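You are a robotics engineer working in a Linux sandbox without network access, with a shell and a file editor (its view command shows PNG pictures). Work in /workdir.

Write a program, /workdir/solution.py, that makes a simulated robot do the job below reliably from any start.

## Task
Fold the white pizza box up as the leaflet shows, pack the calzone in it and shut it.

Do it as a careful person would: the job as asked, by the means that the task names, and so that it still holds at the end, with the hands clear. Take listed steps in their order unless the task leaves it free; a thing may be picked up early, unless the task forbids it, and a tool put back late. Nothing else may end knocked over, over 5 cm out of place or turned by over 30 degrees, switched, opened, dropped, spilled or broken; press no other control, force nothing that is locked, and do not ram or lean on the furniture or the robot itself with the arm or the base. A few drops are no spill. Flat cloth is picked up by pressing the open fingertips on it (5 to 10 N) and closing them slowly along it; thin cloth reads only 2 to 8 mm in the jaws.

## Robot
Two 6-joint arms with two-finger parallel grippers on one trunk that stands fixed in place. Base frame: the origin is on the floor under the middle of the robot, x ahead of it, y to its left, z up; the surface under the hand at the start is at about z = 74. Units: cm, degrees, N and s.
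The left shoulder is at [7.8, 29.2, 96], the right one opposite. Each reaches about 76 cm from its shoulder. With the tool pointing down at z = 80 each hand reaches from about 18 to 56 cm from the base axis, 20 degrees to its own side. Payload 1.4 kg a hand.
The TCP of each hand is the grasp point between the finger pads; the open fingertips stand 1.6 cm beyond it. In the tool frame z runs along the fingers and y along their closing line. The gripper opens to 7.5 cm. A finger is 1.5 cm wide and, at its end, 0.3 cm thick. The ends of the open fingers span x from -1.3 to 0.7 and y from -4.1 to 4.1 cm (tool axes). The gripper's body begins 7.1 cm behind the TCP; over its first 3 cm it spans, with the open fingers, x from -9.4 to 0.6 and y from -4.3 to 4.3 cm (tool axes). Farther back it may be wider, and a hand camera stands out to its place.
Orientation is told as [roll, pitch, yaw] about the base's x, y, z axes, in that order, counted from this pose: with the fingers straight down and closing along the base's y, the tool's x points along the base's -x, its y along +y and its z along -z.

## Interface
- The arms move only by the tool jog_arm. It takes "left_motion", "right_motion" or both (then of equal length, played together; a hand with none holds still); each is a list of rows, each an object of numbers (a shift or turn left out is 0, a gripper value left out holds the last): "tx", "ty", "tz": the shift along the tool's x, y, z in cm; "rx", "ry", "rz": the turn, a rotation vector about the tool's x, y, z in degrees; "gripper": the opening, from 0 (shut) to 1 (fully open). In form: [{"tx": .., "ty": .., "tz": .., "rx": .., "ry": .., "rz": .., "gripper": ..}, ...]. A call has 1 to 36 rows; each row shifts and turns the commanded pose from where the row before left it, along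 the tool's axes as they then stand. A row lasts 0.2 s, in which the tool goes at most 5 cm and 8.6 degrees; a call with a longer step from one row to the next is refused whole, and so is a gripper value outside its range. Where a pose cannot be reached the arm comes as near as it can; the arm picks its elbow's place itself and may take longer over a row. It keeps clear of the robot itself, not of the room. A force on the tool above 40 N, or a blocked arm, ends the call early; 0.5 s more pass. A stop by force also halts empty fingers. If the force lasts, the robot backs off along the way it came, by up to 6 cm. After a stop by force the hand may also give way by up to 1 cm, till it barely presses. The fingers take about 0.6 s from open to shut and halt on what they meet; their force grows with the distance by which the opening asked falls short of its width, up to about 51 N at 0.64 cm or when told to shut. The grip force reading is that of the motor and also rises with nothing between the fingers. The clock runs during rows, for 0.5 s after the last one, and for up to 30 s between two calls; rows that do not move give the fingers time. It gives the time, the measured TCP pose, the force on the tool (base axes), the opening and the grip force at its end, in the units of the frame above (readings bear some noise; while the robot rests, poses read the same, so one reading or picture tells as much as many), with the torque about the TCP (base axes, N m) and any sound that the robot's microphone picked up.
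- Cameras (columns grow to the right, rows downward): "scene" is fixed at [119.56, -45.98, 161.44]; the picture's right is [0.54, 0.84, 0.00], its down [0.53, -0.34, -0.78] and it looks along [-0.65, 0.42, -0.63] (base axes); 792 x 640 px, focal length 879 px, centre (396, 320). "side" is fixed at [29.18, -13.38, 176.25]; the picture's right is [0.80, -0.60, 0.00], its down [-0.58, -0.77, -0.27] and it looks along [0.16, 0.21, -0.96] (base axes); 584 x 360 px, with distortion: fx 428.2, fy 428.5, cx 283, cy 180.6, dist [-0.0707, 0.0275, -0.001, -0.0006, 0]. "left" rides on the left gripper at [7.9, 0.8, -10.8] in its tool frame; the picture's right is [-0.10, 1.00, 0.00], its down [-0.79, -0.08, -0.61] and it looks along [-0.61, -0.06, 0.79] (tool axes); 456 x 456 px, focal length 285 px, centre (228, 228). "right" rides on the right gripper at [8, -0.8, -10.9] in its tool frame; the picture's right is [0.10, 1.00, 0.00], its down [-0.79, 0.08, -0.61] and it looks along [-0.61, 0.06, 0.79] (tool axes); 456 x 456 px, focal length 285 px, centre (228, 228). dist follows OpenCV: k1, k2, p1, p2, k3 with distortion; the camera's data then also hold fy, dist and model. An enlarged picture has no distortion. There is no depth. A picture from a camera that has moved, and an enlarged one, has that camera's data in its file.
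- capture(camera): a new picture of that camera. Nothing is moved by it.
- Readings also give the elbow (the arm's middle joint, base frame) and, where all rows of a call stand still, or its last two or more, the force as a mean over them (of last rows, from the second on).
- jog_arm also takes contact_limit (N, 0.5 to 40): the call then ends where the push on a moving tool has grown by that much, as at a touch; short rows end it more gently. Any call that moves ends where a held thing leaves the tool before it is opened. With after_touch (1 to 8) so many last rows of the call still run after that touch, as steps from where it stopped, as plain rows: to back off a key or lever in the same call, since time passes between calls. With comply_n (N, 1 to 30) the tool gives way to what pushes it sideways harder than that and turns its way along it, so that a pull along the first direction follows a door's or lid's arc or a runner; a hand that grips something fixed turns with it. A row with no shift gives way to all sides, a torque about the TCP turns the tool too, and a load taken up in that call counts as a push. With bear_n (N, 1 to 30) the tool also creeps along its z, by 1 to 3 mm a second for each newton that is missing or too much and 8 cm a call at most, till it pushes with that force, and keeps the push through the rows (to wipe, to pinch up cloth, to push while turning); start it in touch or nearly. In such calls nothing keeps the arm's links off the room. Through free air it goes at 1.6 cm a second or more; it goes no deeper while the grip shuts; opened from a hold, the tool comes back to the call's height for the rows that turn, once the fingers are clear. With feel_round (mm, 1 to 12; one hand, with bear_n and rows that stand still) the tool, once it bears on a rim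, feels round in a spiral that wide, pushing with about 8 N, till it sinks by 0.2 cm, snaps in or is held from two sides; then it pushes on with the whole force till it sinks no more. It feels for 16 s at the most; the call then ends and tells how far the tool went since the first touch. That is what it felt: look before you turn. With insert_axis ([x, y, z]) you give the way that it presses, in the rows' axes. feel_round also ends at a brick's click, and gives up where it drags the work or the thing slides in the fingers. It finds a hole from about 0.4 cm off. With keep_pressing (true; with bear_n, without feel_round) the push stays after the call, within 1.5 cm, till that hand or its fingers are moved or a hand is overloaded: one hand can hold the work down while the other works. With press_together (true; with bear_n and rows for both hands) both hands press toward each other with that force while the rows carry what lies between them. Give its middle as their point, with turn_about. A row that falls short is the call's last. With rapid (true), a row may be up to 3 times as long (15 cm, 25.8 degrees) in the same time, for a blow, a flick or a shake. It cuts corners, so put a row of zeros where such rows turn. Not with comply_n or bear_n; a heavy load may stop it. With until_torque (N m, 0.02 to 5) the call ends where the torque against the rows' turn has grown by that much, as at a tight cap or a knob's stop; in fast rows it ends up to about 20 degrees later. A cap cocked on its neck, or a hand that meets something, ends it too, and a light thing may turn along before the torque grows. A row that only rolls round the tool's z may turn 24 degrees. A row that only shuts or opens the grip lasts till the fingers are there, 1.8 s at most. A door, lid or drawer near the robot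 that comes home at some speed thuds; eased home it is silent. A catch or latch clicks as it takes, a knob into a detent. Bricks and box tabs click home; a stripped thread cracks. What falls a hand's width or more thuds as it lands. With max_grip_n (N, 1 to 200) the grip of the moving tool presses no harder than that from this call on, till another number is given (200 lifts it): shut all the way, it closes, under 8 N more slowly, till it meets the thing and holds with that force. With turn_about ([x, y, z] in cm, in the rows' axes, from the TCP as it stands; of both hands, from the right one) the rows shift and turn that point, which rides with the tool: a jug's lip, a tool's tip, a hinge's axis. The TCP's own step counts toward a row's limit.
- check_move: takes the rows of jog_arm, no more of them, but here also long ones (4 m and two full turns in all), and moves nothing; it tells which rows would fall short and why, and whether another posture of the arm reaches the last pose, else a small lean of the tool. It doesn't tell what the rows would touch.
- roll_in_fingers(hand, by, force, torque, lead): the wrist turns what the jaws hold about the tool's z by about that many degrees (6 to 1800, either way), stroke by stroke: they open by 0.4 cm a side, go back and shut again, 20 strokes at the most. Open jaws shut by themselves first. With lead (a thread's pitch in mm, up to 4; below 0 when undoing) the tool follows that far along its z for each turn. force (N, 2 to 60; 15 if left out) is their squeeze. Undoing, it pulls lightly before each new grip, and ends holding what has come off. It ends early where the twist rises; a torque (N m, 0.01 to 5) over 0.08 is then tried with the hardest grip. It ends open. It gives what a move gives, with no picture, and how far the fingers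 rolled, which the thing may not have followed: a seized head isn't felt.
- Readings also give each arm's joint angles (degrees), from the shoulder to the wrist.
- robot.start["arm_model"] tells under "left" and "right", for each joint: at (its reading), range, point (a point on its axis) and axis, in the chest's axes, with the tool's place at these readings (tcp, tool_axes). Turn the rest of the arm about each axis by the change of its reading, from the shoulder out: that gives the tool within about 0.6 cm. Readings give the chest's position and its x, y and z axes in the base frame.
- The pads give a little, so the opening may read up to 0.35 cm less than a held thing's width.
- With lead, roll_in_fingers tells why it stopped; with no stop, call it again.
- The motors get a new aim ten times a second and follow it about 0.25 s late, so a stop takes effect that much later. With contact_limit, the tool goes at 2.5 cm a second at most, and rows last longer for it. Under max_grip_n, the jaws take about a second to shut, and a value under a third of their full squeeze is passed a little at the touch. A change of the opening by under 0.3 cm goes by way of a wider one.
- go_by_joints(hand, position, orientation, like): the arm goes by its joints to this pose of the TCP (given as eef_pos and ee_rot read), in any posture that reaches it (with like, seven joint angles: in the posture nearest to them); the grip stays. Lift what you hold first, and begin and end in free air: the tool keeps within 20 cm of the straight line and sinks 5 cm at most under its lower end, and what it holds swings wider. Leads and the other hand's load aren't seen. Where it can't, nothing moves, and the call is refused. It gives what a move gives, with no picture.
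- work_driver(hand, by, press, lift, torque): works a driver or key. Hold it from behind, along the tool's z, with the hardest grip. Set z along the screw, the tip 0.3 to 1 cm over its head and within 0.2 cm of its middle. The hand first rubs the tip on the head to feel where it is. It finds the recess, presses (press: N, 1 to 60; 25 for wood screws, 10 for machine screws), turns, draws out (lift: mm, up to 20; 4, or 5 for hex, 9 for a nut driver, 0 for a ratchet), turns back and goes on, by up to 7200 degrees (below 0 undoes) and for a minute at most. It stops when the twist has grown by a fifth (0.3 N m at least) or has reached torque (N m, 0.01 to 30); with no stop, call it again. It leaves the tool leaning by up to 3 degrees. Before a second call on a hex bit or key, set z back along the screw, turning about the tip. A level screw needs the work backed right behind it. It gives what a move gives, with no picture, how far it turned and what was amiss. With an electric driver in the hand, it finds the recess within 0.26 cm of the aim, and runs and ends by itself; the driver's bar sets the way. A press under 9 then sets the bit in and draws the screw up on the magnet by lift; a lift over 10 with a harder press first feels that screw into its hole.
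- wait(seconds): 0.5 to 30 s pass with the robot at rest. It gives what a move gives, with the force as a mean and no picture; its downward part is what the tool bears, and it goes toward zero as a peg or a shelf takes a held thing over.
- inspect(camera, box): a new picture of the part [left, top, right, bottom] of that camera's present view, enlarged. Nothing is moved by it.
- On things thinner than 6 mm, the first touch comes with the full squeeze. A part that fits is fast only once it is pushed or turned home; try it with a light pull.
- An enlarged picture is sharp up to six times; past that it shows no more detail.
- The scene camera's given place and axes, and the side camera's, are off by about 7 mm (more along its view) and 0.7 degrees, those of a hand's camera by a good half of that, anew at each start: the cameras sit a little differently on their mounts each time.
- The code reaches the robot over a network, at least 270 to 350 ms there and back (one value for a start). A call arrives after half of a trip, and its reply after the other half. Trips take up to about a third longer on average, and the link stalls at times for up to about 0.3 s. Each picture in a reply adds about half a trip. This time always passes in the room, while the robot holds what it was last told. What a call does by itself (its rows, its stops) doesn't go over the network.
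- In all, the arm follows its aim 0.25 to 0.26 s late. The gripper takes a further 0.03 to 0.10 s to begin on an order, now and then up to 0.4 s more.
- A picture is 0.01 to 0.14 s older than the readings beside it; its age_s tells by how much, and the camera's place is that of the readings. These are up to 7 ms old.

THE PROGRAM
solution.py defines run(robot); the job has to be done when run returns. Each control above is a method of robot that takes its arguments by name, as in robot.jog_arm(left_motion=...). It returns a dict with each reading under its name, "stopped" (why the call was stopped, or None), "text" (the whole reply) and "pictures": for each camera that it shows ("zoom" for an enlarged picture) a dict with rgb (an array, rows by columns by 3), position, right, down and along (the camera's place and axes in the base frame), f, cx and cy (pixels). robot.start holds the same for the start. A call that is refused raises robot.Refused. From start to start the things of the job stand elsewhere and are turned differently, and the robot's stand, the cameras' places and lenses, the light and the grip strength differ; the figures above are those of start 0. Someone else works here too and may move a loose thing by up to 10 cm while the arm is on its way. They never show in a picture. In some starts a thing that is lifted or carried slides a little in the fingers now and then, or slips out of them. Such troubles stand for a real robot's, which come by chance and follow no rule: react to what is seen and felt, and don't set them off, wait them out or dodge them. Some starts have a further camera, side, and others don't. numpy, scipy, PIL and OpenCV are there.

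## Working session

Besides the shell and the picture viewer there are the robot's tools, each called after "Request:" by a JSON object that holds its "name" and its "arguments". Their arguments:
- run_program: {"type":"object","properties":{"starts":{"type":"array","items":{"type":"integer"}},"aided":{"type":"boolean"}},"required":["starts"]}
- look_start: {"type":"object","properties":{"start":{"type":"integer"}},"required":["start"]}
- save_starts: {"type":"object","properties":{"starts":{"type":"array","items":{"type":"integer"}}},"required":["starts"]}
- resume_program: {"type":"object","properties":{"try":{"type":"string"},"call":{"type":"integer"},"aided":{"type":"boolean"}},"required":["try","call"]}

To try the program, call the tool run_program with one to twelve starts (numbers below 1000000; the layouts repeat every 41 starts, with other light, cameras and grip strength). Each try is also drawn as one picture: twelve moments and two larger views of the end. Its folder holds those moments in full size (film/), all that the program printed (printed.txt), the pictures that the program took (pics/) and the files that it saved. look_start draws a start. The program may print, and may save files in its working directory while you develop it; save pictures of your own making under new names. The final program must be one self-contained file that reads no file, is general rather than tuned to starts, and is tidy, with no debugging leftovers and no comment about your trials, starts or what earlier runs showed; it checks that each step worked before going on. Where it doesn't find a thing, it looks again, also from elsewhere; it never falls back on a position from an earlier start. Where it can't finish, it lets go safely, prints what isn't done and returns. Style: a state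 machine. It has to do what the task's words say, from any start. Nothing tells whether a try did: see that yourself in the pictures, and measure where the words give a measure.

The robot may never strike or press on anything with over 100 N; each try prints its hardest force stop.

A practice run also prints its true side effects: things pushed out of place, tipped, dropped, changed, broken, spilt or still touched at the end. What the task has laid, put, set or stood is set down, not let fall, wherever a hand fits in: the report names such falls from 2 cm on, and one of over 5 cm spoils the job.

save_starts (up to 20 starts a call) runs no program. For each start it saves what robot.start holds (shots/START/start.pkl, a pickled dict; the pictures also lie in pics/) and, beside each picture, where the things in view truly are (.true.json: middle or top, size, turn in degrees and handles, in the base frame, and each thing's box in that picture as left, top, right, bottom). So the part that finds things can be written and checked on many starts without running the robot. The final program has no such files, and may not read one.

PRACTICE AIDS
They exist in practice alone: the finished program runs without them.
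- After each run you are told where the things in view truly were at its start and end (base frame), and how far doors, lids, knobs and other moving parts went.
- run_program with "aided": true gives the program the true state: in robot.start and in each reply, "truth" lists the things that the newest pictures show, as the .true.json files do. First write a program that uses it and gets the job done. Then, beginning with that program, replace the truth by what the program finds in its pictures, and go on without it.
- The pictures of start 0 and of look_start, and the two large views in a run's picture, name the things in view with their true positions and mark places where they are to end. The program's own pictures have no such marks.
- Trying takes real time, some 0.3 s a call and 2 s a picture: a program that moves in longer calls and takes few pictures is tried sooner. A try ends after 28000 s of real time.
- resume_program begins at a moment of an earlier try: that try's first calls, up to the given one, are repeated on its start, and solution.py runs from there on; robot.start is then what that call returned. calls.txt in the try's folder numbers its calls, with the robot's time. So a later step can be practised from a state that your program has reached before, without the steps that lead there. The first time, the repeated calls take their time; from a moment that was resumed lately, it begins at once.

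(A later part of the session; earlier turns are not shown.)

Request:
{"name": "run_program", "arguments": {"starts": [30,31,32,33,34,35,36,37,38,39,40]}}

```text
start 30: the program ran to its end; ended at 1480 s after 743 calls; force stops 0; side effects: takeout calzone was dropped, not set down; calzone was let fall 14 cm into its place; picture: runs/116_start30/film.png
truly, at the start (base frame, cm): white pizza box middle [40.9, 1.7, 74.1], turned 58.0 degrees; calzone middle [69.6, -12.2, 76.7], turned 53.0 degrees; white pizza box inside top [40.7, 1.7, 74.3], turned 58.0 degrees; white pizza box lid middle [21.3, 13.9, 74.1], turned to 0.0 degrees (shut 90.0, open 0.0); white pizza box left side middle [34.8, -7.9, 74.1], turned to 0.0 degrees (shut 90.0, open 0.0); white pizza box back wall middle [30.8, 7.9, 74.1], turned to -0.0 degrees (shut 90.0, open 0.0); white pizza box left lid wing middle [15.5, 5.4, 74.1], turned to 0.0 degrees (shut 90.0, open 0.0); white pizza box right lid wing middle [26.4, 22.8, 74.1], turned to 0.0 degrees (shut 90.0, open 0.0); white pizza box left back ear middle [24.9, -1.7, 74.1], turned to 0.0 degrees (shut 90.0, open 0.0); white pizza box right back ear middle [36.9, 17.5, 74.1], turned to 0.0 degrees (shut 90.0, open 0.0); white pizza box left front ear middle [44.8, -14.2, 74.1], turned to -0.0 degrees (shut 90.0, open 0.0); white pizza box lid flap middle [12.1, 19.7, 74.1], turned to 0.0 degrees (shut 90.0, open 0.0); white pizza box right side middle [46.9, 11.2, 74.1], turned to 0.0 degrees (shut 90.0, open 0.0); white pizza box front wall middle [50.9, -4.6, 74.1], turned to -0.0 degrees (shut 90.0, open 0.0); white pizza box wall top middle [53.4, -6.2, 74.1], turned to -0.0 degrees (shut 90.0, open 0.0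); white pizza box inner wall middle [55.9, -7.8, 74.1], turned to -0.0 degrees (shut 90.0, open 0.0)
truly, at the end (base frame, cm): white pizza box middle [42.9, -2.8, 74.1], turned 29.0 degrees; calzone middle [41.3, -5.6, 75.6], turned 150.0 degrees; white pizza box inside top [42.8, -2.7, 74.3], turned 29.0 degrees; pizza box leaflet middle [58.0, 34.9, 87.3], turned -44.0 degrees; white pizza box left front ear middle [42.3, -13.3, 76.8], turned to 89.6 degrees (shut 90.0, open 0.0)
truly, parts that move: white pizza box lid turns from 90 (shut) to 0 (open) degrees: 0 at the start, -3 to 94.4 on the way, 94.4 at the end; white pizza box left side turns from 90 (shut) to 0 (open) degrees: 0 at the start, 0 to 159.4 on the way, 89.9 at the end; white pizza box back wall turns from 90 (shut) to 0 (open) degrees: -0 at the start, -2.1 to 90.6 on the way, 87.8 at the end; white pizza box left lid wing turns from 90 (shut) to 0 (open) degrees: 0 at the start, 0 to 164.8 on the way, 88.3 at the end; white pizza box right lid wing turns from 90 (shut) to 0 (open) degrees: 0 at the start, 0 to 159.3 on the way, 93.2 at the end; white pizza box left back ear turns from 90 (shut) to 0 (open) degrees: 0 at the start, -73.6 to 157.3 on the way, 89.5 at the end; white pizza box right back ear turns from 90 (shut) to 0 (open) degrees: 0 at the start, -20.9 to 154.2 on the way, 89.7 at the end; white pizza box left front ear turns from 90 (shut) to 0 (open) degrees: -0 at the start, -73.7 to 159.1 on the way, 89.6 at the end
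Trouble while folding the ears in: an ear has jammed
The box is folded, the calzone is in it and the lid is shut.

start 31: the program ran to its end; ended at 1634 s after 778 calls; force stops 0; side effects: none; picture: runs/116_start31/film.png
truly, at the start (base frame, cm): white pizza box middle [33.9, 10.4, 74.1], turned 43.0 degrees; calzone middle [62.2, -10.9, 76.7], turned 73.0 degrees; white pizza box inside top [33.8, 10.6, 74.3], turned 43.0 degrees; white pizza box right side middle [42.2, 18.2, 74.1], turned to -0.0 degrees (shut 90.0, open 0.0); white pizza box right back ear middle [34.1, 26.7, 74.1], turned to 0.0 degrees (shut 90.0, open 0.0); white pizza box back wall middle [25.8, 19.1, 74.1], turned to -0.0 degrees (shut 90.0, open 0.0); white pizza box right front ear middle [50.2, 9.6, 74.1], turned to -0.0 degrees (shut 90.0, open 0.0); white pizza box front wall middle [42.0, 1.8, 74.1], turned to -0.0 degrees (shut 90.0, open 0.0); white pizza box left side middle [25.6, 2.7, 74.1], turned to -0.0 degrees (shut 90.0, open 0.0); white pizza box left back ear middle [17.6, 11.3, 74.1], turned to 0.0 degrees (shut 90.0, open 0.0); white pizza box right lid wing middle [25.4, 34.6, 74.1], turned to 0.0 degrees (shut 90.0, open 0.0); white pizza box lid middle [18.1, 27.3, 74.1], turned to 0.0 degrees (shut 90.0, open 0.0); white pizza box wall top middle [44.0, -0.4, 74.1], turned to -0.0 degrees (shut 90.0, open 0.0); white pizza box inner wall middle [46.0, -2.5, 74.1], turned to -0.0 degrees (shut 90.0, open 0.0); white pizza box left front ear middle [33.7, -5.9, 74.1], turned to -0.0 degrees (shut 90.0, open 0.0); white pizza box left lid wing middle [10.4, 20.6, 74.1], turned to 0.0 degrees (shut 90.0, open 0.0)
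truly, at the end (base frame, cm): white pizza box middle [42.1, 1.9, 74.1], turned 33.0 degrees; calzone middle [42.7, 1.5, 75.8], turned 7.0 degrees; white pizza box inside top [42.0, 2.0, 74.3], turned 33.0 degrees; white pizza box right back ear middle [42.1, 12.4, 76.7], turned to 89.6 degrees (shut 90.0, open 0.0); white pizza box back wall middle [37.1, 9.6, 76.8], turned to 88.2 degrees (shut 90.0, open 0.0); pizza box leaflet middle [65.8, 32.3, 87.3], turned -62.0 degrees; white pizza box left back ear middle [32.5, 6.2, 76.8], turned to 90.1 degrees (shut 90.0, open 0.0)
truly, parts that move: white pizza box right side turns from 90 (shut) to 0 (open) degrees: -0 at the start, -0 to 159.4 on the way, 91.3 at the end; white pizza box right back ear turns from 90 (shut) to 0 (open) degrees: 0 at the start, -73.5 to 152.2 on the way, 89.6 at the end; white pizza box back wall turns from 90 (shut) to 0 (open) degrees: -0 at the start, -2.2 to 90.5 on the way, 88.2 at the end; white pizza box right front ear turns from 90 (shut) to 0 (open) degrees: -0 at the start, -73.5 to 148.2 on the way, 89.6 at the end; white pizza box front wall turns from 90 (shut) to 0 (open) degrees: -0 at the start, -0.2 to 90.7 on the way, 89.5 at the end; white pizza box left side turns from 90 (shut) to 0 (open) degrees: -0 at the start, -0 to 158.3 on the way, 89.6 at the end; white pizza box left back ear turns from 90 (shut) to 0 (open) degrees: 0 at the start, -70.1 to 167.5 on the way, 90.1 at the end; white pizza box right lid wing turns from 90 (shut) to 0 (open) degrees: 0 at the start, 0 to 163.8 on the way, 93.6 at the end
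The box is folded, the calzone is in it and the lid is shut.

start 32: the program ran to its end; ended at 1499 s after 733 calls; force stops 0; side effects: none; picture: runs/116_start32/film.png
truly, at the start (base frame, cm): white pizza box middle [34.7, 13.6, 74.1], turned 26.0 degrees; calzone middle [66.6, -2.5, 76.7], turned -47.0 degrees; white pizza box inside top [34.7, 13.7, 74.3], turned 26.0 degrees; white pizza box back wall middle [29.6, 24.2, 74.1], turned to -0.0 degrees (shut 90.0, open 0.0); white pizza box right back ear middle [39.8, 29.1, 74.1], turned to 0.0 degrees (shut 90.0, open 0.0); white pizza box right side middle [44.9, 18.5, 74.1], turned to 0.0 degrees (shut 90.0, open 0.0); white pizza box left back ear middle [19.4, 19.2, 74.1], turned to 0.0 degrees (shut 90.0, open 0.0); white pizza box left side middle [24.6, 8.6, 74.1], turned to 0.0 degrees (shut 90.0, open 0.0); white pizza box lid middle [24.6, 34.4, 74.1], turned to 0.0 degrees (shut 90.0, open 0.0); white pizza box front wall middle [39.9, 2.9, 74.1], turned to -0.0 degrees (shut 90.0, open 0.0); white pizza box right lid wing middle [33.7, 39.2, 74.1], turned to 0.0 degrees (shut 90.0, open 0.0); white pizza box right front ear middle [50.0, 7.9, 74.1], turned to -0.0 degrees (shut 90.0, open 0.0); white pizza box left lid wing middle [15.2, 30.2, 74.1], turned to 0.0 degrees (shut 90.0, open 0.0); white pizza box wall top middle [41.2, 0.2, 74.1], turned to -0.0 degrees (shut 90.0, open 0.0); white pizza box left front ear middle [29.7, -1.9, 74.1], turned to -0.0 degrees (shut 90.0, open 0.0); white pizza box inner wall middle [42.5, -2.4, 74.1], turned to -0.0 degrees (shut 90.0, open 0.0)
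truly, at the end (base frame, cm): white pizza box middle [38.1, -5.1, 74.1], turned 23.0 degrees; calzone middle [38.2, -4.5, 75.8], turned 21.0 degrees; white pizza box inside top [38.0, -5.0, 74.3], turned 23.0 degrees; pizza box leaflet middle [56.9, 41.3, 87.3], turned -35.0 degrees; white pizza box left front ear middle [36.2, -15.5, 76.8], turned to 89.6 degrees (shut 90.0, open 0.0); white pizza box wall top middle [41.5, -13.3, 79.5], turned to 88.6 degrees (shut 90.0, open 0.0); white pizza box front wall middle [41.6, -13.6, 76.8], turned to 89.5 degrees (shut 90.0, open 0.0); white pizza box inner wall middle [41.4, -12.9, 76.9], turned to 90.7 degrees (shut 90.0, open 0.0); white pizza box lid flap middle [41.2, -12.5, 76.6], turned to 85.4 degrees (shut 90.0, open 0.0); white pizza box left side middle [30.1, -8.5, 76.8], turned to 89.6 degrees (shut 90.0, open 0.0); white pizza box left lid wing middle [30.5, -7.8, 77.0], turned to 95.9 degrees (shut 90.0, open 0.0)
truly, parts that move: white pizza box back wall turns from 90 (shut) to 0 (open) degrees: -0 at the start, -0.5 to 90.5 on the way, 87.8 at the end; white pizza box right back ear turns from 90 (shut) to 0 (open) degrees: 0 at the start, -72.6 to 152.7 on the way, 89.5 at the end; white pizza box right side turns from 90 (shut) to 0 (open) degrees: 0 at the start, 0 to 159.1 on the way, 91.2 at the end; white pizza box left back ear turns from 90 (shut) to 0 (open) degrees: 0 at the start, -37.8 to 153.1 on the way, 89.6 at the end; white pizza box left side turns from 90 (shut) to 0 (open) degrees: 0 at the start, 0 to 149 on the way, 89.6 at the end; white pizza box lid turns from 90 (shut) to 0 (open) degrees: 0 at the start, -2.5 to 94.4 on the way, 94.4 at the end; white pizza box front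 wall turns from 90 (shut) to 0 (open) degrees: -0 at the start, -0.2 to 90.6 on the way, 89.5 at the end; white pizza box right lid wing turns from 90 (shut) to 0 (open) degrees: 0 at the start, 0 to 161.8 on the way, 93.5 at the end
The box is folded, the calzone is in it and the lid is shut.

start 33: the program ran to its end; ended at 437 s after 276 calls; force stops 0; side effects: none; picture: runs/116_start33/film.png
truly, at the start (base frame, cm): white pizza box middle [48.8, 23.7, 74.1], turned -15.0 degrees; calzone middle [53.6, -18.9, 76.7], turned 63.0 degrees; white pizza box inside top [48.9, 23.9, 74.3], turned -15.0 degrees; white pizza box left side middle [37.9, 26.7, 74.1], turned to -0.0 degrees (shut 90.0, open 0.0); white pizza box left front ear middle [34.8, 15.4, 74.1], turned to -0.0 degrees (shut 90.0, open 0.0); white pizza box left back ear middle [41.0, 38.0, 74.1], turned to 0.0 degrees (shut 90.0, open 0.0); white pizza box front wall middle [45.7, 12.3, 74.1], turned to -0.0 degrees (shut 90.0, open 0.0); white pizza box back wall middle [52.0, 35.1, 74.1], turned to -0.0 degrees (shut 90.0, open 0.0); white pizza box wall top middle [44.9, 9.4, 74.1], turned to -0.0 degrees (shut 90.0, open 0.0); white pizza box inner wall middle [44.1, 6.6, 74.1], turned to -0.0 degrees (shut 90.0, open 0.0); white pizza box left lid wing middle [45.1, 49.1, 74.1], turned to 0.0 degrees (shut 90.0, open 0.0); white pizza box right side middle [59.7, 20.7, 74.1], turned to 0.0 degrees (shut 90.0, open 0.0); white pizza box lid middle [54.9, 46.0, 74.1], turned to 0.0 degrees (shut 90.0, open 0.0); white pizza box right front ear middle [56.6, 9.4, 74.1], turned to -0.0 degrees (shut 90.0, open 0.0); white pizza box right back ear middle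 [62.8, 32.1, 74.1], turned to 0.0 degrees (shut 90.0, open 0.0); serving board middle [53.7, -18.9, 74.6], turned -27.0 degrees
truly, at the end (base frame, cm): white pizza box middle [45.1, 40.5, 74.2], turned -44.0 degrees; calzone middle [53.6, -18.9, 76.7], turned 63.0 degrees; white pizza box inside top [45.2, 40.6, 74.3], turned -44.0 degrees; white pizza box inner wall middle [33.0, 28.0, 75.4], turned to 27.1 degrees (shut 90.0, open 0.0); white pizza box wall top middle [34.8, 29.9, 74.2], turned to 0.4 degrees (shut 90.0, open 0.0); white pizza box front wall middle [36.9, 32.0, 74.2], turned to -0.0 degrees (shut 90.0, open 0.0); white pizza box back wall middle [53.4, 49.0, 74.2], turned to 0.0 degrees (shut 90.0, open 0.0); white pizza box right front ear middle [45.1, 24.2, 74.2], turned to 0.2 degrees (shut 90.0, open 0.0); white pizza box right side middle [53.3, 32.6, 74.2], turned to 0.4 degrees (shut 90.0, open 0.0); white pizza box right back ear middle [61.4, 41.1, 74.2], turned to 0.2 degrees (shut 90.0, open 0.0); white pizza box left side middle [37.0, 48.4, 74.2], turned to 0.2 degrees (shut 90.0, open 0.0); white pizza box left back ear middle [45.2, 56.8, 74.2], turned to 0.2 degrees (shut 90.0, open 0.0); white pizza box left front ear middle [28.8, 40.0, 74.2], turned to 0.3 degrees (shut 90.0, open 0.0); white pizza box lid middle [61.2, 57.1, 74.2], turned to -0.0 degrees (shut 90.0, open 0.0); white pizza box right lid wing middle [68.9, 50.2, 74.2], turned to 0.1 degrees (shut 90.0, open 0.0); white pizza box left lid wing middle [54.1, 64.5, 74.2], turned to 0.1 degrees (shut 90.0, open 0.0)
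truly, parts that move: white pizza box left side turns from 90 (shut) to 0 (open) degrees: -0 at the start, -0 to 0.2 on the way, 0.2 at the end; white pizza box left front ear turns from 90 (shut) to 0 (open) degrees: -0 at the start, -0 to 0.3 on the way, 0.3 at the end; white pizza box left back ear turns from 90 (shut) to 0 (open) degrees: 0 at the start, 0 to 0.2 on the way, 0.2 at the end; white pizza box front wall turns from 90 (shut) to 0 (open) degrees: -0 at the start, -0.8 to -0 on the way, -0 at the end; white pizza box back wall turns from 90 (shut) to 0 (open) degrees: -0 at the start, -0 to 0.1 on the way, 0 at the end; white pizza box wall top turns from 90 (shut) to 0 (open) degrees: -0 at the start, -0.8 to 6.4 on the way, 0.4 at the end; white pizza box inner wall turns from 90 (shut) to 0 (open) degrees: -0 at the start, -0.7 to 68.4 on the way, 27.1 at the end; white pizza box left lid wing turns from 90 (shut) to 0 (open) degrees: 0 at the start, 0 to 0.1 on the way, 0.1 at the end
 pose is now the measured one
Trouble while raising the side walls: a hand was stopped: stopped in row 2 (right hand): the arm was blocked; the commanded pose is now the measured one
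Trouble while raising the side walls: a hand was stopped: stopped in row 1 (right hand): the arm was blocked (hand on something outside); the commanded pose is now the measured one
Trouble while raising the side walls: the arms cannot move the box from there
Trouble while raising the side walls: the arms cannot move the box from there
Trouble while raising the side walls: the arms cannot move the box from there
Trouble while raising the side walls: the arms cannot move the box from there
Trouble while raising the side walls: the arms cannot move the box from there
Trouble while raising the side walls: the arms cannot move the box from there
Trouble while raising the side walls: the arms cannot move the box from there
Trouble while raising the side walls: the arms cannot move the box from there
Trouble while raising the side walls: the arms cannot move the box from there
Trouble while raising the side walls: the arms cannot move the box from there
Trouble while raising the side walls: the arms cannot move the box from there
Trouble while raising the side walls: the arms cannot move the box from there
Trouble while raising the side walls: the arms cannot move the box from there
Trouble while raising the side walls: the arms cannot move the box from there
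Trouble while raising the side walls: the arms cannot move the box from there
Trouble while raising the side walls: the arms cannot move the box from there
Trouble while raising the side walls: the arms cannot move the box from there
Trouble while raising the side walls: the arms cannot move the box from there
Trouble while raising the side walls: the arms cannot move the box from there
Trouble while raising the side walls: the arms cannot move the box from there
Trouble while raising the side walls: the arms cannot move the box from there
Trouble while raising the side walls: the arms cannot move the box from there
Trouble while raising the side walls: the arms cannot move the box from there
Not done: raising the side walls; folding the ears in; setting the side walls upright; raising the front wall; rolling the inner wall in and latching it; folding the flap of the lid; folding the wings of the lid; raising the back wall and the lid; packing the calzone; shutting the lid; pressing the lid home; putting the serving board back.

start 34: the program ran to its end; ended at 1836 s after 931 calls; force stops 0; side effects: none; picture: runs/116_start34/film.png
truly, at the start (base frame, cm): white pizza box middle [41.3, 17.7, 74.1], turned -4.0 degrees; calzone middle [52.6, -21.8, 76.7], turned 30.0 degrees; white pizza box inside top [41.3, 17.9, 74.3], turned -4.0 degrees; white pizza box left side middle [30.0, 18.5, 74.1], turned to -0.0 degrees (shut 90.0, open 0.0); white pizza box left back ear middle [30.8, 30.2, 74.1], turned to 0.0 degrees (shut 90.0, open 0.0); white pizza box back wall middle [42.1, 29.5, 74.1], turned to -0.0 degrees (shut 90.0, open 0.0); white pizza box left front ear middle [29.3, 6.7, 74.1], turned to -0.0 degrees (shut 90.0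, open 0.0); white pizza box front wall middle [40.6, 5.9, 74.1], turned to -0.0 degrees (shut 90.0, open 0.0); white pizza box wall top middle [40.4, 2.9, 74.1], turned to -0.0 degrees (shut 90.0, open 0.0); white pizza box right side middle [52.6, 17.0, 74.1], turned to 0.0 degrees (shut 90.0, open 0.0); white pizza box right back ear middle [53.4, 28.7, 74.1], turned to 0.0 degrees (shut 90.0, open 0.0); white pizza box inner wall middle [40.2, 0.0, 74.1], turned to -0.0 degrees (shut 90.0, open 0.0); white pizza box left lid wing middle [32.6, 41.8, 74.1], turned to 0.0 degrees (shut 90.0, open 0.0); white pizza box lid middle [42.8, 40.8, 74.1], turned to 0.0 degrees (shut 90.0, open 0.0); white pizza box right front ear middle [51.8, 5.3, 74.1], turned to -0.0 degrees (shut 90.0, open 0.0); white pizza box right lid wing middle [53.1, 40.5, 74.1], turned to 0.0 degrees (shut 90.0, open 0.0)
truly, at the end (base frame, cm): white pizza box middle [46.4, 0.7, 74.1], turned 17.0 degrees; calzone middle [47.4, 1.1, 75.8], turned 14.0 degrees; white pizza box inside top [46.3, 0.9, 74.3], turned 17.0 degrees
truly, parts that move: white pizza box left side turns from 90 (shut) to 0 (open) degrees: -0 at the start, -0 to 159.3 on the way, 90 at the end; white pizza box left back ear turns from 90 (shut) to 0 (open) degrees: 0 at the start, -73.3 to 148.5 on the way, 89.5 at the end; white pizza box back wall turns from 90 (shut) to 0 (open) degrees: -0 at the start, -2.4 to 90.5 on the way, 87.7 at the end; white pizza box left front ear turns from 90 (shut) to 0 (open) degrees: -0 at the start, -73.3 to 148.4 on the way, 89.6 at the end; white pizza box front wall turns from 90 (shut) to 0 (open) degrees: -0 at the start, -2.6 to 90.8 on the way, 89.5 at the end; white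 pizza box wall top turns from 90 (shut) to 0 (open) degrees: -0 at the start, -0 to 91.8 on the way, 90.2 at the end; white pizza box right side turns from 90 (shut) to 0 (open) degrees: 0 at the start, 0 to 157.8 on the way, 91.1 at the end; white pizza box right back ear turns from 90 (shut) to 0 (open) degrees: 0 at the start, -68.3 to 152.5 on the way, 89.5 at the end
Trouble while folding the ears in: an ear has jammed
The box is folded, the calzone is in it and the lid is shut.

start 35: the program ran to its end; ended at 1566 s after 792 calls; force stops 0; side effects: none; picture: runs/116_start35/film.png
truly, at the start (base frame, cm): white pizza box middle [31.8, 8.1, 74.1], turned 38.0 degrees; calzone middle [56.1, -12.1, 76.7], turned 81.0 degrees; white pizza box inside top [31.7, 8.2, 74.3], turned 38.0 degrees; white pizza box back wall middle [24.5, 17.4, 74.1], turned to -0.0 degrees (shut 90.0, open 0.0); white pizza box right back ear middle [33.4, 24.3, 74.1], turned to 0.0 degrees (shut 90.0, open 0.0); white pizza box right side middle [40.7, 15.1, 74.1], turned to 0.0 degrees (shut 90.0, open 0.0); white pizza box left back ear middle [15.6, 10.3, 74.1], turned to 0.0 degrees (shut 90.0, open 0.0); white pizza box left side middle [22.9, 1.1, 74.1], turned to 0.0 degrees (shut 90.0, open 0.0); white pizza box lid middle [17.4, 26.2, 74.1], turned to 0.0 degrees (shut 90.0, open 0.0); white pizza box right lid wing middle [25.3, 32.9, 74.1], turned to 0.0 degrees (shut 90.0, open 0.0); white pizza box front wall middle [39.1, -1.2, 74.1], turned to -0.0 degrees (shut 90.0, open 0.0); white pizza box right front ear middle [48.0, 5.9, 74.1], turned to -0.0 degrees (shut 90.0, open 0.0); white pizza box left lid wing middle [9.2, 20.1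, 74.1], turned to 0.0 degrees (shut 90.0, open 0.0); white pizza box wall top middle [41.0, -3.5, 74.1], turned to -0.0 degrees (shut 90.0, open 0.0); white pizza box left front ear middle [30.2, -8.1, 74.1], turned to -0.0 degrees (shut 90.0, open 0.0); white pizza box inner wall middle [42.8, -5.8, 74.1], turned to -0.0 degrees (shut 90.0, open 0.0)
truly, at the end (base frame, cm): white pizza box middle [34.8, -9.9, 74.1], turned 1.0 degrees; calzone middle [35.1, -9.6, 75.8], turned 79.0 degrees; white pizza box inside top [34.8, -9.7, 74.3], turned 1.0 degrees; white pizza box wall top middle [35.0, -18.7, 79.5], turned to 85.0 degrees (shut 90.0, open 0.0); white pizza box left front ear middle [29.3, -18.8, 76.8], turned to 89.6 degrees (shut 90.0, open 0.0); white pizza box front wall middle [35.0, -19.0, 76.8], turned to 89.5 degrees (shut 90.0, open 0.0); white pizza box inner wall middle [35.0, -18.3, 76.9], turned to 94.2 degrees (shut 90.0, open 0.0); white pizza box lid flap middle [35.0, -17.9, 76.6], turned to 85.5 degrees (shut 90.0, open 0.0); pizza box leaflet middle [55.8, 36.0, 87.3], turned -41.0 degrees; white pizza box right front ear middle [40.7, -18.6, 76.8], turned to 89.6 degrees (shut 90.0, open 0.0); white pizza box lid middle [34.8, -9.2, 79.1], turned to 94.3 degrees (shut 90.0, open 0.0); white pizza box left side middle [26.2, -10.1, 76.8], turned to 89.6 degrees (shut 90.0, open 0.0); white pizza box left lid wing middle [26.7, -9.6, 77.0], turned to 93.7 degrees (shut 90.0, open 0.0); white pizza box right lid wing middle [42.8, -9.2, 77.0], turned to 96.8 degrees (shut 90.0, open 0.0)
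truly, parts that move: white pizza box back wall turns from 90 (shut) to 0 (open) degrees: -0 at the start, -0.6 to 90.5 on the way, 87.8 at the end; white pizza box right back ear turns from 90 (shut) to 0 (open) degrees: 0 at the start, -49.5 to 152.3 on the way, 89.6 at the end; white pizza box right side turns from 90 (shut) to 0 (open) degrees: 0 at the start, 0 to 152.2 on the way, 89.9 at the end; white pizza box left back ear turns from 90 (shut) to 0 (open) degrees: 0 at the start, -46.7 to 146.6 on the way, 89.6 at the end; white pizza box left side turns from 90 (shut) to 0 (open) degrees: 0 at the start, 0 to 151.3 on the way, 89.6 at the end; white pizza box lid turns from 90 (shut) to 0 (open) degrees: 0 at the start, -2.3 to 94.3 on the way, 94.3 at the end; white pizza box right lid wing turns from 90 (shut) to 0 (open) degrees: 0 at the start, 0 to 162.1 on the way, 96.8 at the end; white pizza box front wall turns from 90 (shut) to 0 (open) degrees: -0 at the start, -0.2 to 90.6 on the way, 89.5 at the end
Trouble while folding the wings of the lid: the left hand was stopped: out of reach
The box is folded, the calzone is in it and the lid is shut.

start 36: the program ran to its end; ended at 1717 s after 951 calls; force stops 0; side effects: none; picture: runs/116_start36/film.png
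truly, at the start (base frame, cm): white pizza box middle [27.5, 7.1, 74.1], turned 34.0 degrees; calzone middle [56.6, -9.5, 76.7], turned -150.0 degrees; white pizza box inside top [27.4, 7.2, 74.3], turned 34.0 degrees; white pizza box right back ear middle [30.3, 23.2, 74.1], turned to 0.0 degrees (shut 90.0, open 0.0); white pizza box right side middle [36.9, 13.4, 74.1], turned to 0.0 degrees (shut 90.0, open 0.0); white pizza box back wall middle [20.9, 16.9, 74.1], turned to -0.0 degrees (shut 90.0, open 0.0); white pizza box left front ear middle [24.8, -9.0, 74.1], turned to -0.0 degrees (shut 90.0, open 0.0); white pizza box right lid wing middle [22.9, 32.3, 74.1], turned to 0.0 degrees (shut 90.0, open 0.0); white pizza box right front ear middle [43.5, 3.7, 74.1], turned to -0.0 degrees (shut 90.0, open 0.0); white pizza box front wall middle [34.2, -2.7, 74.1], turned to -0.0 degrees (shut 90.0, open 0.0); white pizza box wall top middle [35.8, -5.2, 74.1], turned to -0.0 degrees (shut 90.0, open 0.0); white pizza box inner wall middle [37.5, -7.6, 74.1], turned to -0.0 degrees (shut 90.0, open 0.0); white pizza box left side middle [18.2, 0.8, 74.1], turned to -0.0 degrees (shut 90.0, open 0.0); pizza box leaflet middle [59.9, 29.1, 87.3], turned -40.0 degrees; white pizza box lid middle [14.6, 26.3, 74.1], turned to 0.0 degrees (shut 90.0, open 0.0); white pizza box left back ear middle [11.6, 10.5, 74.1], turned to 0.0 degrees (shut 90.0, open 0.0)
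truly, at the end (base frame, cm): white pizza box middle [33.0, -10.3, 74.1], turned 7.0 degrees; calzone middle [33.0, -10.1, 75.8], turned -76.0 degrees; white pizza box inside top [33.0, -10.2, 74.3], turned 7.0 degrees; white pizza box right side middle [41.5, -9.3, 76.8], turned to 91.2 degrees (shut 90.0, open 0.0); white pizza box right front ear middle [39.7, -18.4, 76.7], turned to 89.6 degrees (shut 90.0, open 0.0); white pizza box right lid wing middle [40.9, -8.9, 77.1], turned to 94.7 degrees (shut 90.0, open 0.0); serving board middle [57.1, -9.8, 74.6], turned 127.0 degrees; white pizza box wall top middle [34.0, -19.1, 79.5], turned to 87.2 degrees (shut 90.0, open 0.0); white pizza box inner wall middle [34.0, -18.7, 76.9], turned to 92.0 degrees (shut 90.0, open 0.0); white pizza box lid flap middle [33.9, -18.3, 76.6], turned to 85.5 degrees (shut 90.0, open 0.0); white pizza box front wall middle [34.1, -19.4, 76.8], turned to 89.5 degrees (shut 90.0, open 0.0); white pizza box lid middle [32.9, -9.6, 79.1], turned to 94.3 degrees (shut 90.0, open 0.0); white pizza box right back ear middle [37.6, -0.9, 76.7], turned to 89.6 degrees (shut 90.0, open 0.0); white pizza box left front ear middle [28.4, -19.8, 76.8], turned to 89.6 degrees (shut 90.0, open 0.0); white pizza box back wall middle [31.9, -1.1, 76.8], turned to 87.8 degrees (shut 90.0, open 0.0); white pizza box left side middle [24.4, -11.4, 76.8], turned to 89.8 degrees (shut 90.0, open 0.0)
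truly, parts that move: white pizza box right back ear turns from 90 (shut) to 0 (open) degrees: 0 at the start, -71.5 to 155.4 on the way, 89.6 at the end; white pizza box right side turns from 90 (shut) to 0 (open) degrees: 0 at the start, 0 to 158.8 on the way, 91.2 at the end; white pizza box back wall turns from 90 (shut) to 0 (open) degrees: -0 at the start, -0.7 to 90.5 on the way, 87.8 at the end; white pizza box left front ear turns from 90 (shut) to 0 (open) degrees: -0 at the start, -40.6 to 150.5 on the way, 89.6 at the end; white pizza box right lid wing turns from 90 (shut) to 0 (open) degrees: 0 at the start, 0 to 161.5 on the way, 94.7 at the end; white pizza box right front ear turns from 90 (shut) to 0 (open) degrees: -0 at the start, -71.5 to 155.1 on the way, 89.6 at the end; white pizza box front wall turns from 90 (shut) to 0 (open) degrees: -0 at the start, -0.3 to 90.6 on the way, 89.5 at the end; white pizza box wall top turns from 90 (shut) to 0 (open) degrees: -0 at the start, -0 to 88.9 on the way, 87.2 at the end
Trouble while folding the ears in: the serving board is in the way
Trouble while raising the back wall and the lid: the left hand was stopped: out of reach
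Not done: putting the serving board back.

start 37: the program ran to its end; ended at 1782 s after 1003 calls; force stops 0; side effects: none; picture: runs/116_start37/film.png
truly, at the start (base frame, cm): white pizza box middle [32.8, 16.5, 74.1], turned 71.0 degrees; calzone middle [55.0, -4.2, 76.7], turned 1.0 degrees; white pizza box inside top [32.6, 16.6, 74.3], turned 71.0 degrees; white pizza box right back ear middle [25.3, 31.0, 74.1], turned to 0.0 degrees (shut 90.0, open 0.0); white pizza box right side middle [36.5, 27.2, 74.1], turned to -0.0 degrees (shut 90.0, open 0.0); white pizza box back wall middle [21.6, 20.4, 74.1], turned to -0.0 degrees (shut 90.0, open 0.0); white pizza box right lid wing middle [13.9, 33.9, 74.1], turned to 0.0 degrees (shut 90.0, open 0.0); white pizza box lid middle [10.9, 24.1, 74.1], turned to 0.0 degrees (shut 90.0, open 0.0); pizza box leaflet middle [54.4, 34.3, 87.3], turned -35.0 degrees; white pizza box right front ear middle [47.6, 23.4, 74.1], turned to -0.0 degrees (shut 90.0, open 0.0); white pizza box left back ear middle [18.0, 9.7, 74.1], turned to 0.0 degrees (shut 90.0, open 0.0); white pizza box front wall middle [44.0, 12.7, 74.1], turned to -0.0 degrees (shut 90.0, open 0.0); white pizza box left side middle [29.1, 5.8, 74.1], turned to 0.0 degrees (shut 90.0, open 0.0); white pizza box wall top middle [46.8, 11.7, 74.1], turned to -0.0 degrees (shut 90.0, open 0.0); white pizza box left lid wing middle [7.2, 14.4, 74.1], turned to 0.0 degrees (shut 90.0, open 0.0); white pizza box inner wall middle [49.6, 10.8, 74.1], turned to -0.0 degrees (shut 90.0, open 0.0)
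truly, at the end (base frame, cm): white pizza box middle [34.5, 20.2, 74.1], turned -145.0 degrees; calzone middle [35.0, 20.7, 75.8], turned 44.0 degrees; white pizza box inside top [34.6, 20.0, 74.3], turned -145.0 degrees; white pizza box wall top middle [29.4, 27.4, 79.5], turned to 86.9 degrees (shut 90.0, open 0.0); white pizza box left front ear middle [34.1, 30.7, 76.8], turned to 89.6 degrees (shut 90.0, open 0.0); white pizza box front wall middle [29.2, 27.7, 76.8], turned to 89.5 degrees (shut 90.0, open 0.0); white pizza box inner wall middle [29.6, 27.1, 76.9], turned to 92.6 degrees (shut 90.0, open 0.0); white pizza box lid flap middle [29.9, 26.7, 76.6], turned to 85.1 degrees (shut 90.0, open 0.0); white pizza box right front ear middle [24.8, 24.1, 76.8], turned to 89.6 degrees (shut 90.0, open 0.0); white pizza box lid middle [34.9, 19.6, 79.1], turned to 94.4 degrees (shut 90.0, open 0.0); white pizza box left lid wing middle [41.3, 24.4, 77.0], turned to 94.7 degrees (shut 90.0, open 0.0); white pizza box left side middle [41.6, 25.1, 76.8], turned to 90.3 degrees (shut 90.0, open 0.0); pizza box leaflet middle [54.8, 34.8, 87.3], turned -35.0 degrees; white pizza box right lid wing middle [28.2, 15.2, 77.0], turned to 94.3 degrees (shut 90.0, open 0.0); white pizza box right side middle [27.5, 15.2, 76.8], turned to 90.8 degrees (shut 90.0, open 0.0); white pizza box left back ear middle [44.3, 16.2, 76.8], turned to 89.5 degrees (shut 90.0, open 0.0)
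truly, parts that move: white pizza box right back ear turns from 90 (shut) to 0 (open) degrees: 0 at the start, -74.5 to 150.8 on the way, 89.5 at the end; white pizza box right side turns from 90 (shut) to 0 (open) degrees: -0 at the start, -0 to 159.7 on the way, 90.8 at the end; white pizza box back wall turns from 90 (shut) to 0 (open) degrees: -0 at the start, -2.2 to 90.5 on the way, 87.8 at the end; white pizza box right lid wing turns from 90 (shut) to 0 (open) degrees: 0 at the start, 0 to 164.9 on the way, 94.3 at the end; white pizza box lid turns from 90 (shut) to 0 (open) degrees: 0 at the start, -3.9 to 94.4 on the way, 94.4 at the end; white pizza box right front ear turns from 90 (shut) to 0 (open) degrees: -0 at the start, -74.5 to 154.4 on the way, 89.6 at the end; white pizza box left back ear turns from 90 (shut) to 0 (open) degrees: 0 at the start, -72.3 to 148.4 on the way, 89.5 at the end; white pizza box front wall turns from 90 (shut) to 0 (open) degrees: -0 at the start, -0.2 to 90.7 on the way, 89.5 at the end
Trouble while raising the side walls: the serving board is in the way
Trouble while sliding the serving board aside: the right hand was stopped: out of reach
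Trouble while raising the side walls: the serving board is in the way
Trouble while sliding the serving board aside: the right hand was stopped: out of reach
Trouble while raising the side walls: the serving board is in the way
Trouble while sliding the serving board aside: the right hand was stopped: out of reach
Trouble while raising the side walls: the serving board is in the way
Trouble while sliding the serving board aside: the right hand was stopped: out of reach
Trouble while raising the side walls: the serving board is in the way
Trouble while sliding the serving board aside: the right hand was stopped: out of reach
Trouble while putting the serving board back: the right hand was stopped: out of reach
Trouble while putting the serving board back: the right hand was stopped: out of reach
Trouble while putting the serving board back: the right hand was stopped: out of reach
Trouble while putting the serving board back: the right hand was stopped: out of reach
The box is folded, the calzone is in it and the lid is shut.

start 38: the program ran to its end; ended at 824 s after 429 calls; force stops 0; side effects: none; picture: runs/116_start38/film.png
truly, at the start (base frame, cm): white pizza box middle [31.8, 10.3, 74.1], turned 53.0 degrees; calzone middle [56.2, -11.6, 76.7], turned -68.0 degrees; white pizza box inside top [31.6, 10.4, 74.3], turned 53.0 degrees; white pizza box right side middle [38.6, 19.3, 74.1], turned to 0.0 degrees (shut 90.0, open 0.0); white pizza box right back ear middle [29.2, 26.4, 74.1], turned to 0.0 degrees (shut 90.0, open 0.0); white pizza box back wall middle [22.3, 17.4, 74.1], turned to -0.0 degrees (shut 90.0, open 0.0); white pizza box right front ear middle [47.9, 12.2, 74.1], turned to -0.0 degrees (shut 90.0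, open 0.0); pizza box leaflet middle [41.4, 41.7, 87.3], turned -58.0 degrees; white pizza box front wall middle [41.2, 3.1, 74.1], turned to -0.0 degrees (shut 90.0, open 0.0); white pizza box wall top middle [43.6, 1.3, 74.1], turned to -0.0 degrees (shut 90.0, open 0.0); white pizza box left side middle [24.9, 1.3, 74.1], turned to 0.0 degrees (shut 90.0, open 0.0); white pizza box right lid wing middle [19.3, 32.7, 74.1], turned to 0.0 degrees (shut 90.0, open 0.0); white pizza box left back ear middle [15.6, 8.4, 74.1], turned to 0.0 degrees (shut 90.0, open 0.0); white pizza box lid middle [13.3, 24.3, 74.1], turned to 0.0 degrees (shut 90.0, open 0.0); white pizza box inner wall middle [45.9, -0.4, 74.1], turned to -0.0 degrees (shut 90.0, open 0.0); white pizza box left front ear middle [34.3, -5.8, 74.1], turned to -0.0 degrees (shut 90.0, open 0.0)
truly, at the end (base frame, cm): white pizza box middle [39.6, 7.5, 74.5], turned 75.0 degrees; calzone middle [59.7, -12.8, 76.7], turned -80.0 degrees; white pizza box inside top [39.5, 7.6, 74.7], turned 75.0 degrees; white pizza box left side middle [37.2, -1.2, 77.2], turned to 81.6 degrees (shut 90.0, open 0.0); white pizza box left front ear middle [46.3, -0.6, 77.9], turned to 93.0 degrees (shut 90.0, open 0.0); white pizza box left back ear middle [25.8, 0.7, 76.6], turned to -23.9 degrees (shut 90.0, open 0.0); white pizza box front wall middle [51.1, 4.5, 75.0], turned to 1.9 degrees (shut 90.0, open 0.0); white pizza box back wall middle [28.2, 10.6, 74.2], turned to 1.1 degrees (shut 90.0, open 0.0); white pizza box right front ear middle [49.6, 11.7, 78.2], turned to 93.7 degrees (shut 90.0, open 0.0); white pizza box right back ear middle [32.7, 16.2, 77.6], turned to 90.7 degrees (shut 90.0, open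 0.0); white pizza box wall top middle [53.9, 3.7, 75.2], turned to 0.3 degrees (shut 90.0, open 0.0); white pizza box right side middle [42.0, 16.6, 77.1], turned to 74.1 degrees (shut 90.0, open 0.0); white pizza box inner wall middle [56.4, 3.0, 76.6], turned to 26.7 degrees (shut 90.0, open 0.0); white pizza box left lid wing middle [14.3, 3.7, 74.2], turned to 0.1 degrees (shut 90.0, open 0.0); serving board middle [59.8, -12.9, 74.6], turned -170.0 degrees; white pizza box lid middle [17.3, 13.5, 74.1], turned to 0.9 degrees (shut 90.0, open 0.0)
truly, parts that move: white pizza box right side turns from 90 (shut) to 0 (open) degrees: 0 at the start, 0 to 140.6 on the way, 74.1 at the end; white pizza box right back ear turns from 90 (shut) to 0 (open) degrees: 0 at the start, -12.4 to 151.9 on the way, 90.7 at the end; white pizza box back wall turns from 90 (shut) to 0 (open) degrees: -0 at the start, -6.4 to 1.1 on the way, 1.1 at the end; white pizza box right front ear turns from 90 (shut) to 0 (open) degrees: -0 at the start, -12.4 to 156.8 on the way, 93.7 at the end; white pizza box front wall turns from 90 (shut) to 0 (open) degrees: -0 at the start, -0.1 to 6.9 on the way, 1.9 at the end; white pizza box wall top turns from 90 (shut) to 0 (open) degrees: -0 at the start, -0.5 to 7.6 on the way, 0.3 at the end; white pizza box left side turns from 90 (shut) to 0 (open) degrees: 0 at the start, 0 to 152.7 on the way, 81.6 at the end; white pizza box right lid wing turns from 90 (shut) to 0 (open) degrees: 0 at the start, 0 to 0.3 on the way, 0.3 at the end
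Trouble while folding the ears in: an ear has jammed
Trouble while folding the ears in: the serving board is in the way
Trouble while folding the ears in: there is no place for the box where the arms reach it
Trouble while folding the ears in: there is no place for the box where the arms reach it
Trouble while folding the ears in: there is no place for the box where the arms reach it
Trouble while folding the ears in: there is no place for the box where the arms reach it
Trouble while folding the ears in: there is no place for the box where the arms reach it
Trouble while folding the ears in: there is no place for the box where the arms reach it
Trouble while folding the ears in: there is no place for the box where the arms reach it
Trouble while folding the ears in: there is no place for the box where the arms reach it
Trouble while folding the ears in: there is no place for the box where the arms reach it
Trouble while folding the ears in: there is no place for the box where the arms reach it
Trouble while folding the ears in: there is no place for the box where the arms reach it
Trouble while folding the ears in: there is no place for the box where the arms reach it
Trouble while folding the ears in: there is no place for the box where the arms reach it
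Trouble while folding the ears in: there is no place for the box where the arms reach it
Trouble while folding the ears in: there is no place for the box where the arms reach it
Not done: folding the ears in; setting the side walls upright; raising the front wall; rolling the inner wall in and latching it; folding the flap of the lid; folding the wings of the lid; raising the back wall and the lid; packing the calzone; shutting the lid; pressing the lid home; putting the serving board back.

start 39: the program ran to its end; ended at 1650 s after 821 calls; force stops 0; side effects: none; picture: runs/116_start39/film.png
truly, at the start (base frame, cm): white pizza box middle [36.5, 19.6, 74.1], turned 25.0 degrees; calzone middle [54.2, -15.7, 76.7], turned -117.0 degrees; white pizza box inside top [36.4, 19.7, 74.3], turned 25.0 degrees; white pizza box back wall middle [31.5, 30.3, 74.1], turned to -0.0 degrees (shut 90.0, open 0.0); white pizza box left side middle [26.2, 14.8, 74.1], turned to 0.0 degrees (shut 90.0, open 0.0); white pizza box left back ear middle [21.3, 25.5, 74.1], turned to 0.0 degrees (shut 90.0, open 0.0); white pizza box right side middle [46.8, 24.3, 74.1], turned to -0.0 degrees (shut 90.0, open 0.0); white pizza box front wall middle [41.5, 8.8, 74.1], turned to -0.0 degrees (shut 90.0, open 0.0); white pizza box right back ear middle [41.8, 35.0, 74.1], turned to 0.0 degrees (shut 90.0, open 0.0); white pizza box left front ear middle [31.2, 4.1, 74.1], turned to -0.0 degrees (shut 90.0, open 0.0); white pizza box wall top middle [42.7, 6.1, 74.1], turned to -0.0 degrees (shut 90.0, open 0.0); white pizza box lid middle [26.8, 40.5, 74.1], turned to -0.0 degrees (shut 90.0, open 0.0); white pizza box right front ear middle [51.7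, 13.6, 74.1], turned to -0.0 degrees (shut 90.0, open 0.0); white pizza box inner wall middle [44.0, 3.4, 74.1], turned to -0.0 degrees (shut 90.0, open 0.0); white pizza box left lid wing middle [17.3, 36.5, 74.1], turned to 0.0 degrees (shut 90.0, open 0.0); white pizza box right lid wing middle [36.0, 45.2, 74.1], turned to 0.0 degrees (shut 90.0, open 0.0)
truly, at the end (base frame, cm): white pizza box middle [30.3, -14.9, 74.1], turned 1.0 degrees; calzone middle [30.8, -14.4, 75.8], turned -121.0 degrees; white pizza box wall top middle [30.3, -23.8, 79.5], turned to 82.7 degrees (shut 90.0, open 0.0); white pizza box front wall middle [30.4, -24.1, 76.8], turned to 89.5 degrees (shut 90.0, open 0.0); white pizza box left front ear middle [24.6, -23.8, 76.8], turned to 89.6 degrees (shut 90.0, open 0.0); white pizza box inner wall middle [30.3, -23.4, 76.9], turned to 96.4 degrees (shut 90.0, open 0.0); white pizza box lid flap middle [30.3, -22.9, 76.6], turned to 85.4 degrees (shut 90.0, open 0.0); white pizza box right front ear middle [36.1, -23.7, 76.8], turned to 89.6 degrees (shut 90.0, open 0.0); white pizza box lid middle [30.3, -14.2, 79.1], turned to 94.4 degrees (shut 90.0, open 0.0); white pizza box left lid wing middle [22.3, -14.6, 77.0], turned to 96.9 degrees (shut 90.0, open 0.0); white pizza box left side middle [21.6, -15.0, 76.8], turned to 89.7 degrees (shut 90.0, open 0.0); white pizza box right lid wing middle [38.4, -14.4, 77.0], turned to 92.9 degrees (shut 90.0, open 0.0); white pizza box right side middle [38.9, -14.8, 76.8], turned to 89.7 degrees (shut 90.0, open 0.0)
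truly, parts that move: white pizza box back wall turns from 90 (shut) to 0 (open) degrees: -0 at the start, -0.3 to 90.5 on the way, 87.8 at the end; white pizza box left side turns from 90 (shut) to 0 (open) degrees: 0 at the start, 0 to 148.2 on the way, 89.7 at the end; white pizza box left back ear turns from 90 (shut) to 0 (open) degrees: 0 at the start, -34.2 to 152.1 on the way, 89.6 at the end; white pizza box right side turns from 90 (shut) to 0 (open) degrees: -0 at the start, -0 to 159.9 on the way, 89.7 at the end; white pizza box front wall turns from 90 (shut) to 0 (open) degrees: -0 at the start, -0.4 to 91.2 on the way, 89.5 at the end; white pizza box right back ear turns from 90 (shut) to 0 (open) degrees: 0 at the start, -75.3 to 150.3 on the way, 89.5 at the end; white pizza box left front ear turns from 90 (shut) to 0 (open) degrees: -0 at the start, -32.5 to 150.7 on the way, 89.6 at the end; white pizza box wall top turns from 90 (shut) to 0 (open) degrees: -0 at the start, -0 to 86.7 on the way, 82.7 at the end
The box is folded, the calzone is in it and the lid is shut.

start 40: the program ran to its end; ended at 1559 s after 773 calls; force stops 1, the hardest at 40 N; side effects: none; picture: runs/116_start40/film.png
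truly, at the start (base frame, cm): white pizza box middle [39.9, 12.5, 74.1], turned 36.0 degrees; calzone middle [59.0, -15.8, 76.7], turned 77.0 degrees; white pizza box inside top [39.8, 12.6, 74.3], turned 36.0 degrees; white pizza box back wall middle [33.0, 22.1, 74.1], turned to -0.0 degrees (shut 90.0, open 0.0); white pizza box left back ear middle [23.9, 15.4, 74.1], turned to 0.0 degrees (shut 90.0, open 0.0); white pizza box right back ear middle [42.2, 28.6, 74.1], turned to 0.0 degrees (shut 90.0, open 0.0); white pizza box lid middle [26.4, 31.2, 74.1], turned to 0.0 degrees (shut 90.0, open 0.0); white pizza box left side middle [30.7, 5.9, 74.1], turned to 0.0 degrees (shut 90.0, open 0.0); white pizza box left lid wing middle [17.8, 25.5, 74.1], turned to 0.0 degrees (shut 90.0, open 0.0); white pizza box right side middle [49.1, 19.1, 74.1], turned to 0.0 degrees (shut 90.0, open 0.0); white pizza box right lid wing middle [34.5, 37.5, 74.1], turned to 0.0 degrees (shut 90.0, open 0.0); white pizza box lid flap middle [20.0, 40.0, 74.1], turned to 0.0 degrees (shut 90.0, open 0.0); white pizza box front wall middle [46.8, 2.9, 74.1], turned to -0.0 degrees (shut 90.0, open 0.0); white pizza box left front ear middle [37.6, -3.7, 74.1], turned to -0.0 degrees (shut 90.0, open 0.0); white pizza box right front ear middle [56.0, 9.6, 74.1], turned to -0.0 degrees (shut 90.0, open 0.0); white pizza box wall top middle [48.6, 0.5, 74.1], turned to -0.0 degrees (shut 90.0, open 0.0)
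truly, at the end (base frame, cm): white pizza box middle [37.7, 5.3, 74.1], turned 18.0 degrees; calzone middle [38.5, 5.1, 75.8], turned 3.0 degrees; white pizza box inside top [37.6, 5.5, 74.3], turned 18.0 degrees; white pizza box back wall middle [34.8, 14.1, 76.8], turned to 87.8 degrees (shut 90.0, open 0.0); white pizza box left back ear middle [29.5, 11.9, 76.8], turned to 89.8 degrees (shut 90.0, open 0.0); white pizza box lid middle [37.5, 6.0, 79.1], turned to 94.4 degrees (shut 90.0, open 0.0); white pizza box right back ear middle [40.4, 15.5, 76.8], turned to 89.8 degrees (shut 90.0, open 0.0); white pizza box left lid wing middle [29.9, 3.2, 77.0], turned to 93.8 degrees (shut 90.0, open 0.0); white pizza box left side middle [29.4, 2.6, 76.8], turned to 89.7 degrees (shut 90.0, open 0.0); white pizza box right lid wing middle [45.2, 8.2, 77.0], turned to 94.0 degrees (shut 90.0, open 0.0); white pizza box right side middle [45.9, 8.0, 76.8], turned to 89.7 degrees (shut 90.0, open 0.0); white pizza box wall top middle [40.4, -3.1, 79.5], turned to 83.7 degrees (shut 90.0, open 0.0); white pizza box lid flap middle [40.2, -2.3, 76.6], turned to 85.4 degrees (shut 90.0, open 0.0); white pizza box inner wall middle [40.3, -2.7, 76.9], turned to 95.5 degrees (shut 90.0, open 0.0); white pizza box left front ear middle [35.0, -4.9, 76.8], turned to 89.6 degrees (shut 90.0, open 0.0); white pizza box front wall middle [40.5, -3.4, 76.8], turned to 89.5 degrees (shut 90.0, open 0.0)
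truly, parts that move: white pizza box back wall turns from 90 (shut) to 0 (open) degrees: -0 at the start, -1 to 90.5 on the way, 87.8 at the end; white pizza box left back ear turns from 90 (shut) to 0 (open) degrees: 0 at the start, -58.9 to 155.9 on the way, 89.8 at the end; white pizza box right back ear turns from 90 (shut) to 0 (open) degrees: 0 at the start, -12.9 to 153 on the way, 89.8 at the end; white pizza box lid turns from 90 (shut) to 0 (open) degrees: 0 at the start, -3.4 to 94.4 on the way, 94.4 at the end; white pizza box left side turns from 90 (shut) to 0 (open) degrees: 0 at the start, 0 to 154.8 on the way, 89.7 at the end; white pizza box left lid wing turns from 90 (shut) to 0 (open) degrees: 0 at the start, 0 to 158 on the way, 93.8 at the end; white pizza box right side turns from 90 (shut) to 0 (open) degrees: 0 at the start, 0 to 140.9 on the way, 89.7 at the end; white pizza box right lid wing turns from 90 (shut) to 0 (open) degrees: 0 at the start, 0 to 159.9 on the way, 94 at the end
Trouble while folding the wings of the lid: the left hand was stopped: stopped in row 1 (left hand): the force on the tool passed its limit at 40 N (the readings are from after the stop); the commanded pose is now the measured one
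The box is folded, the calzone is in it and the lid is shut.
```

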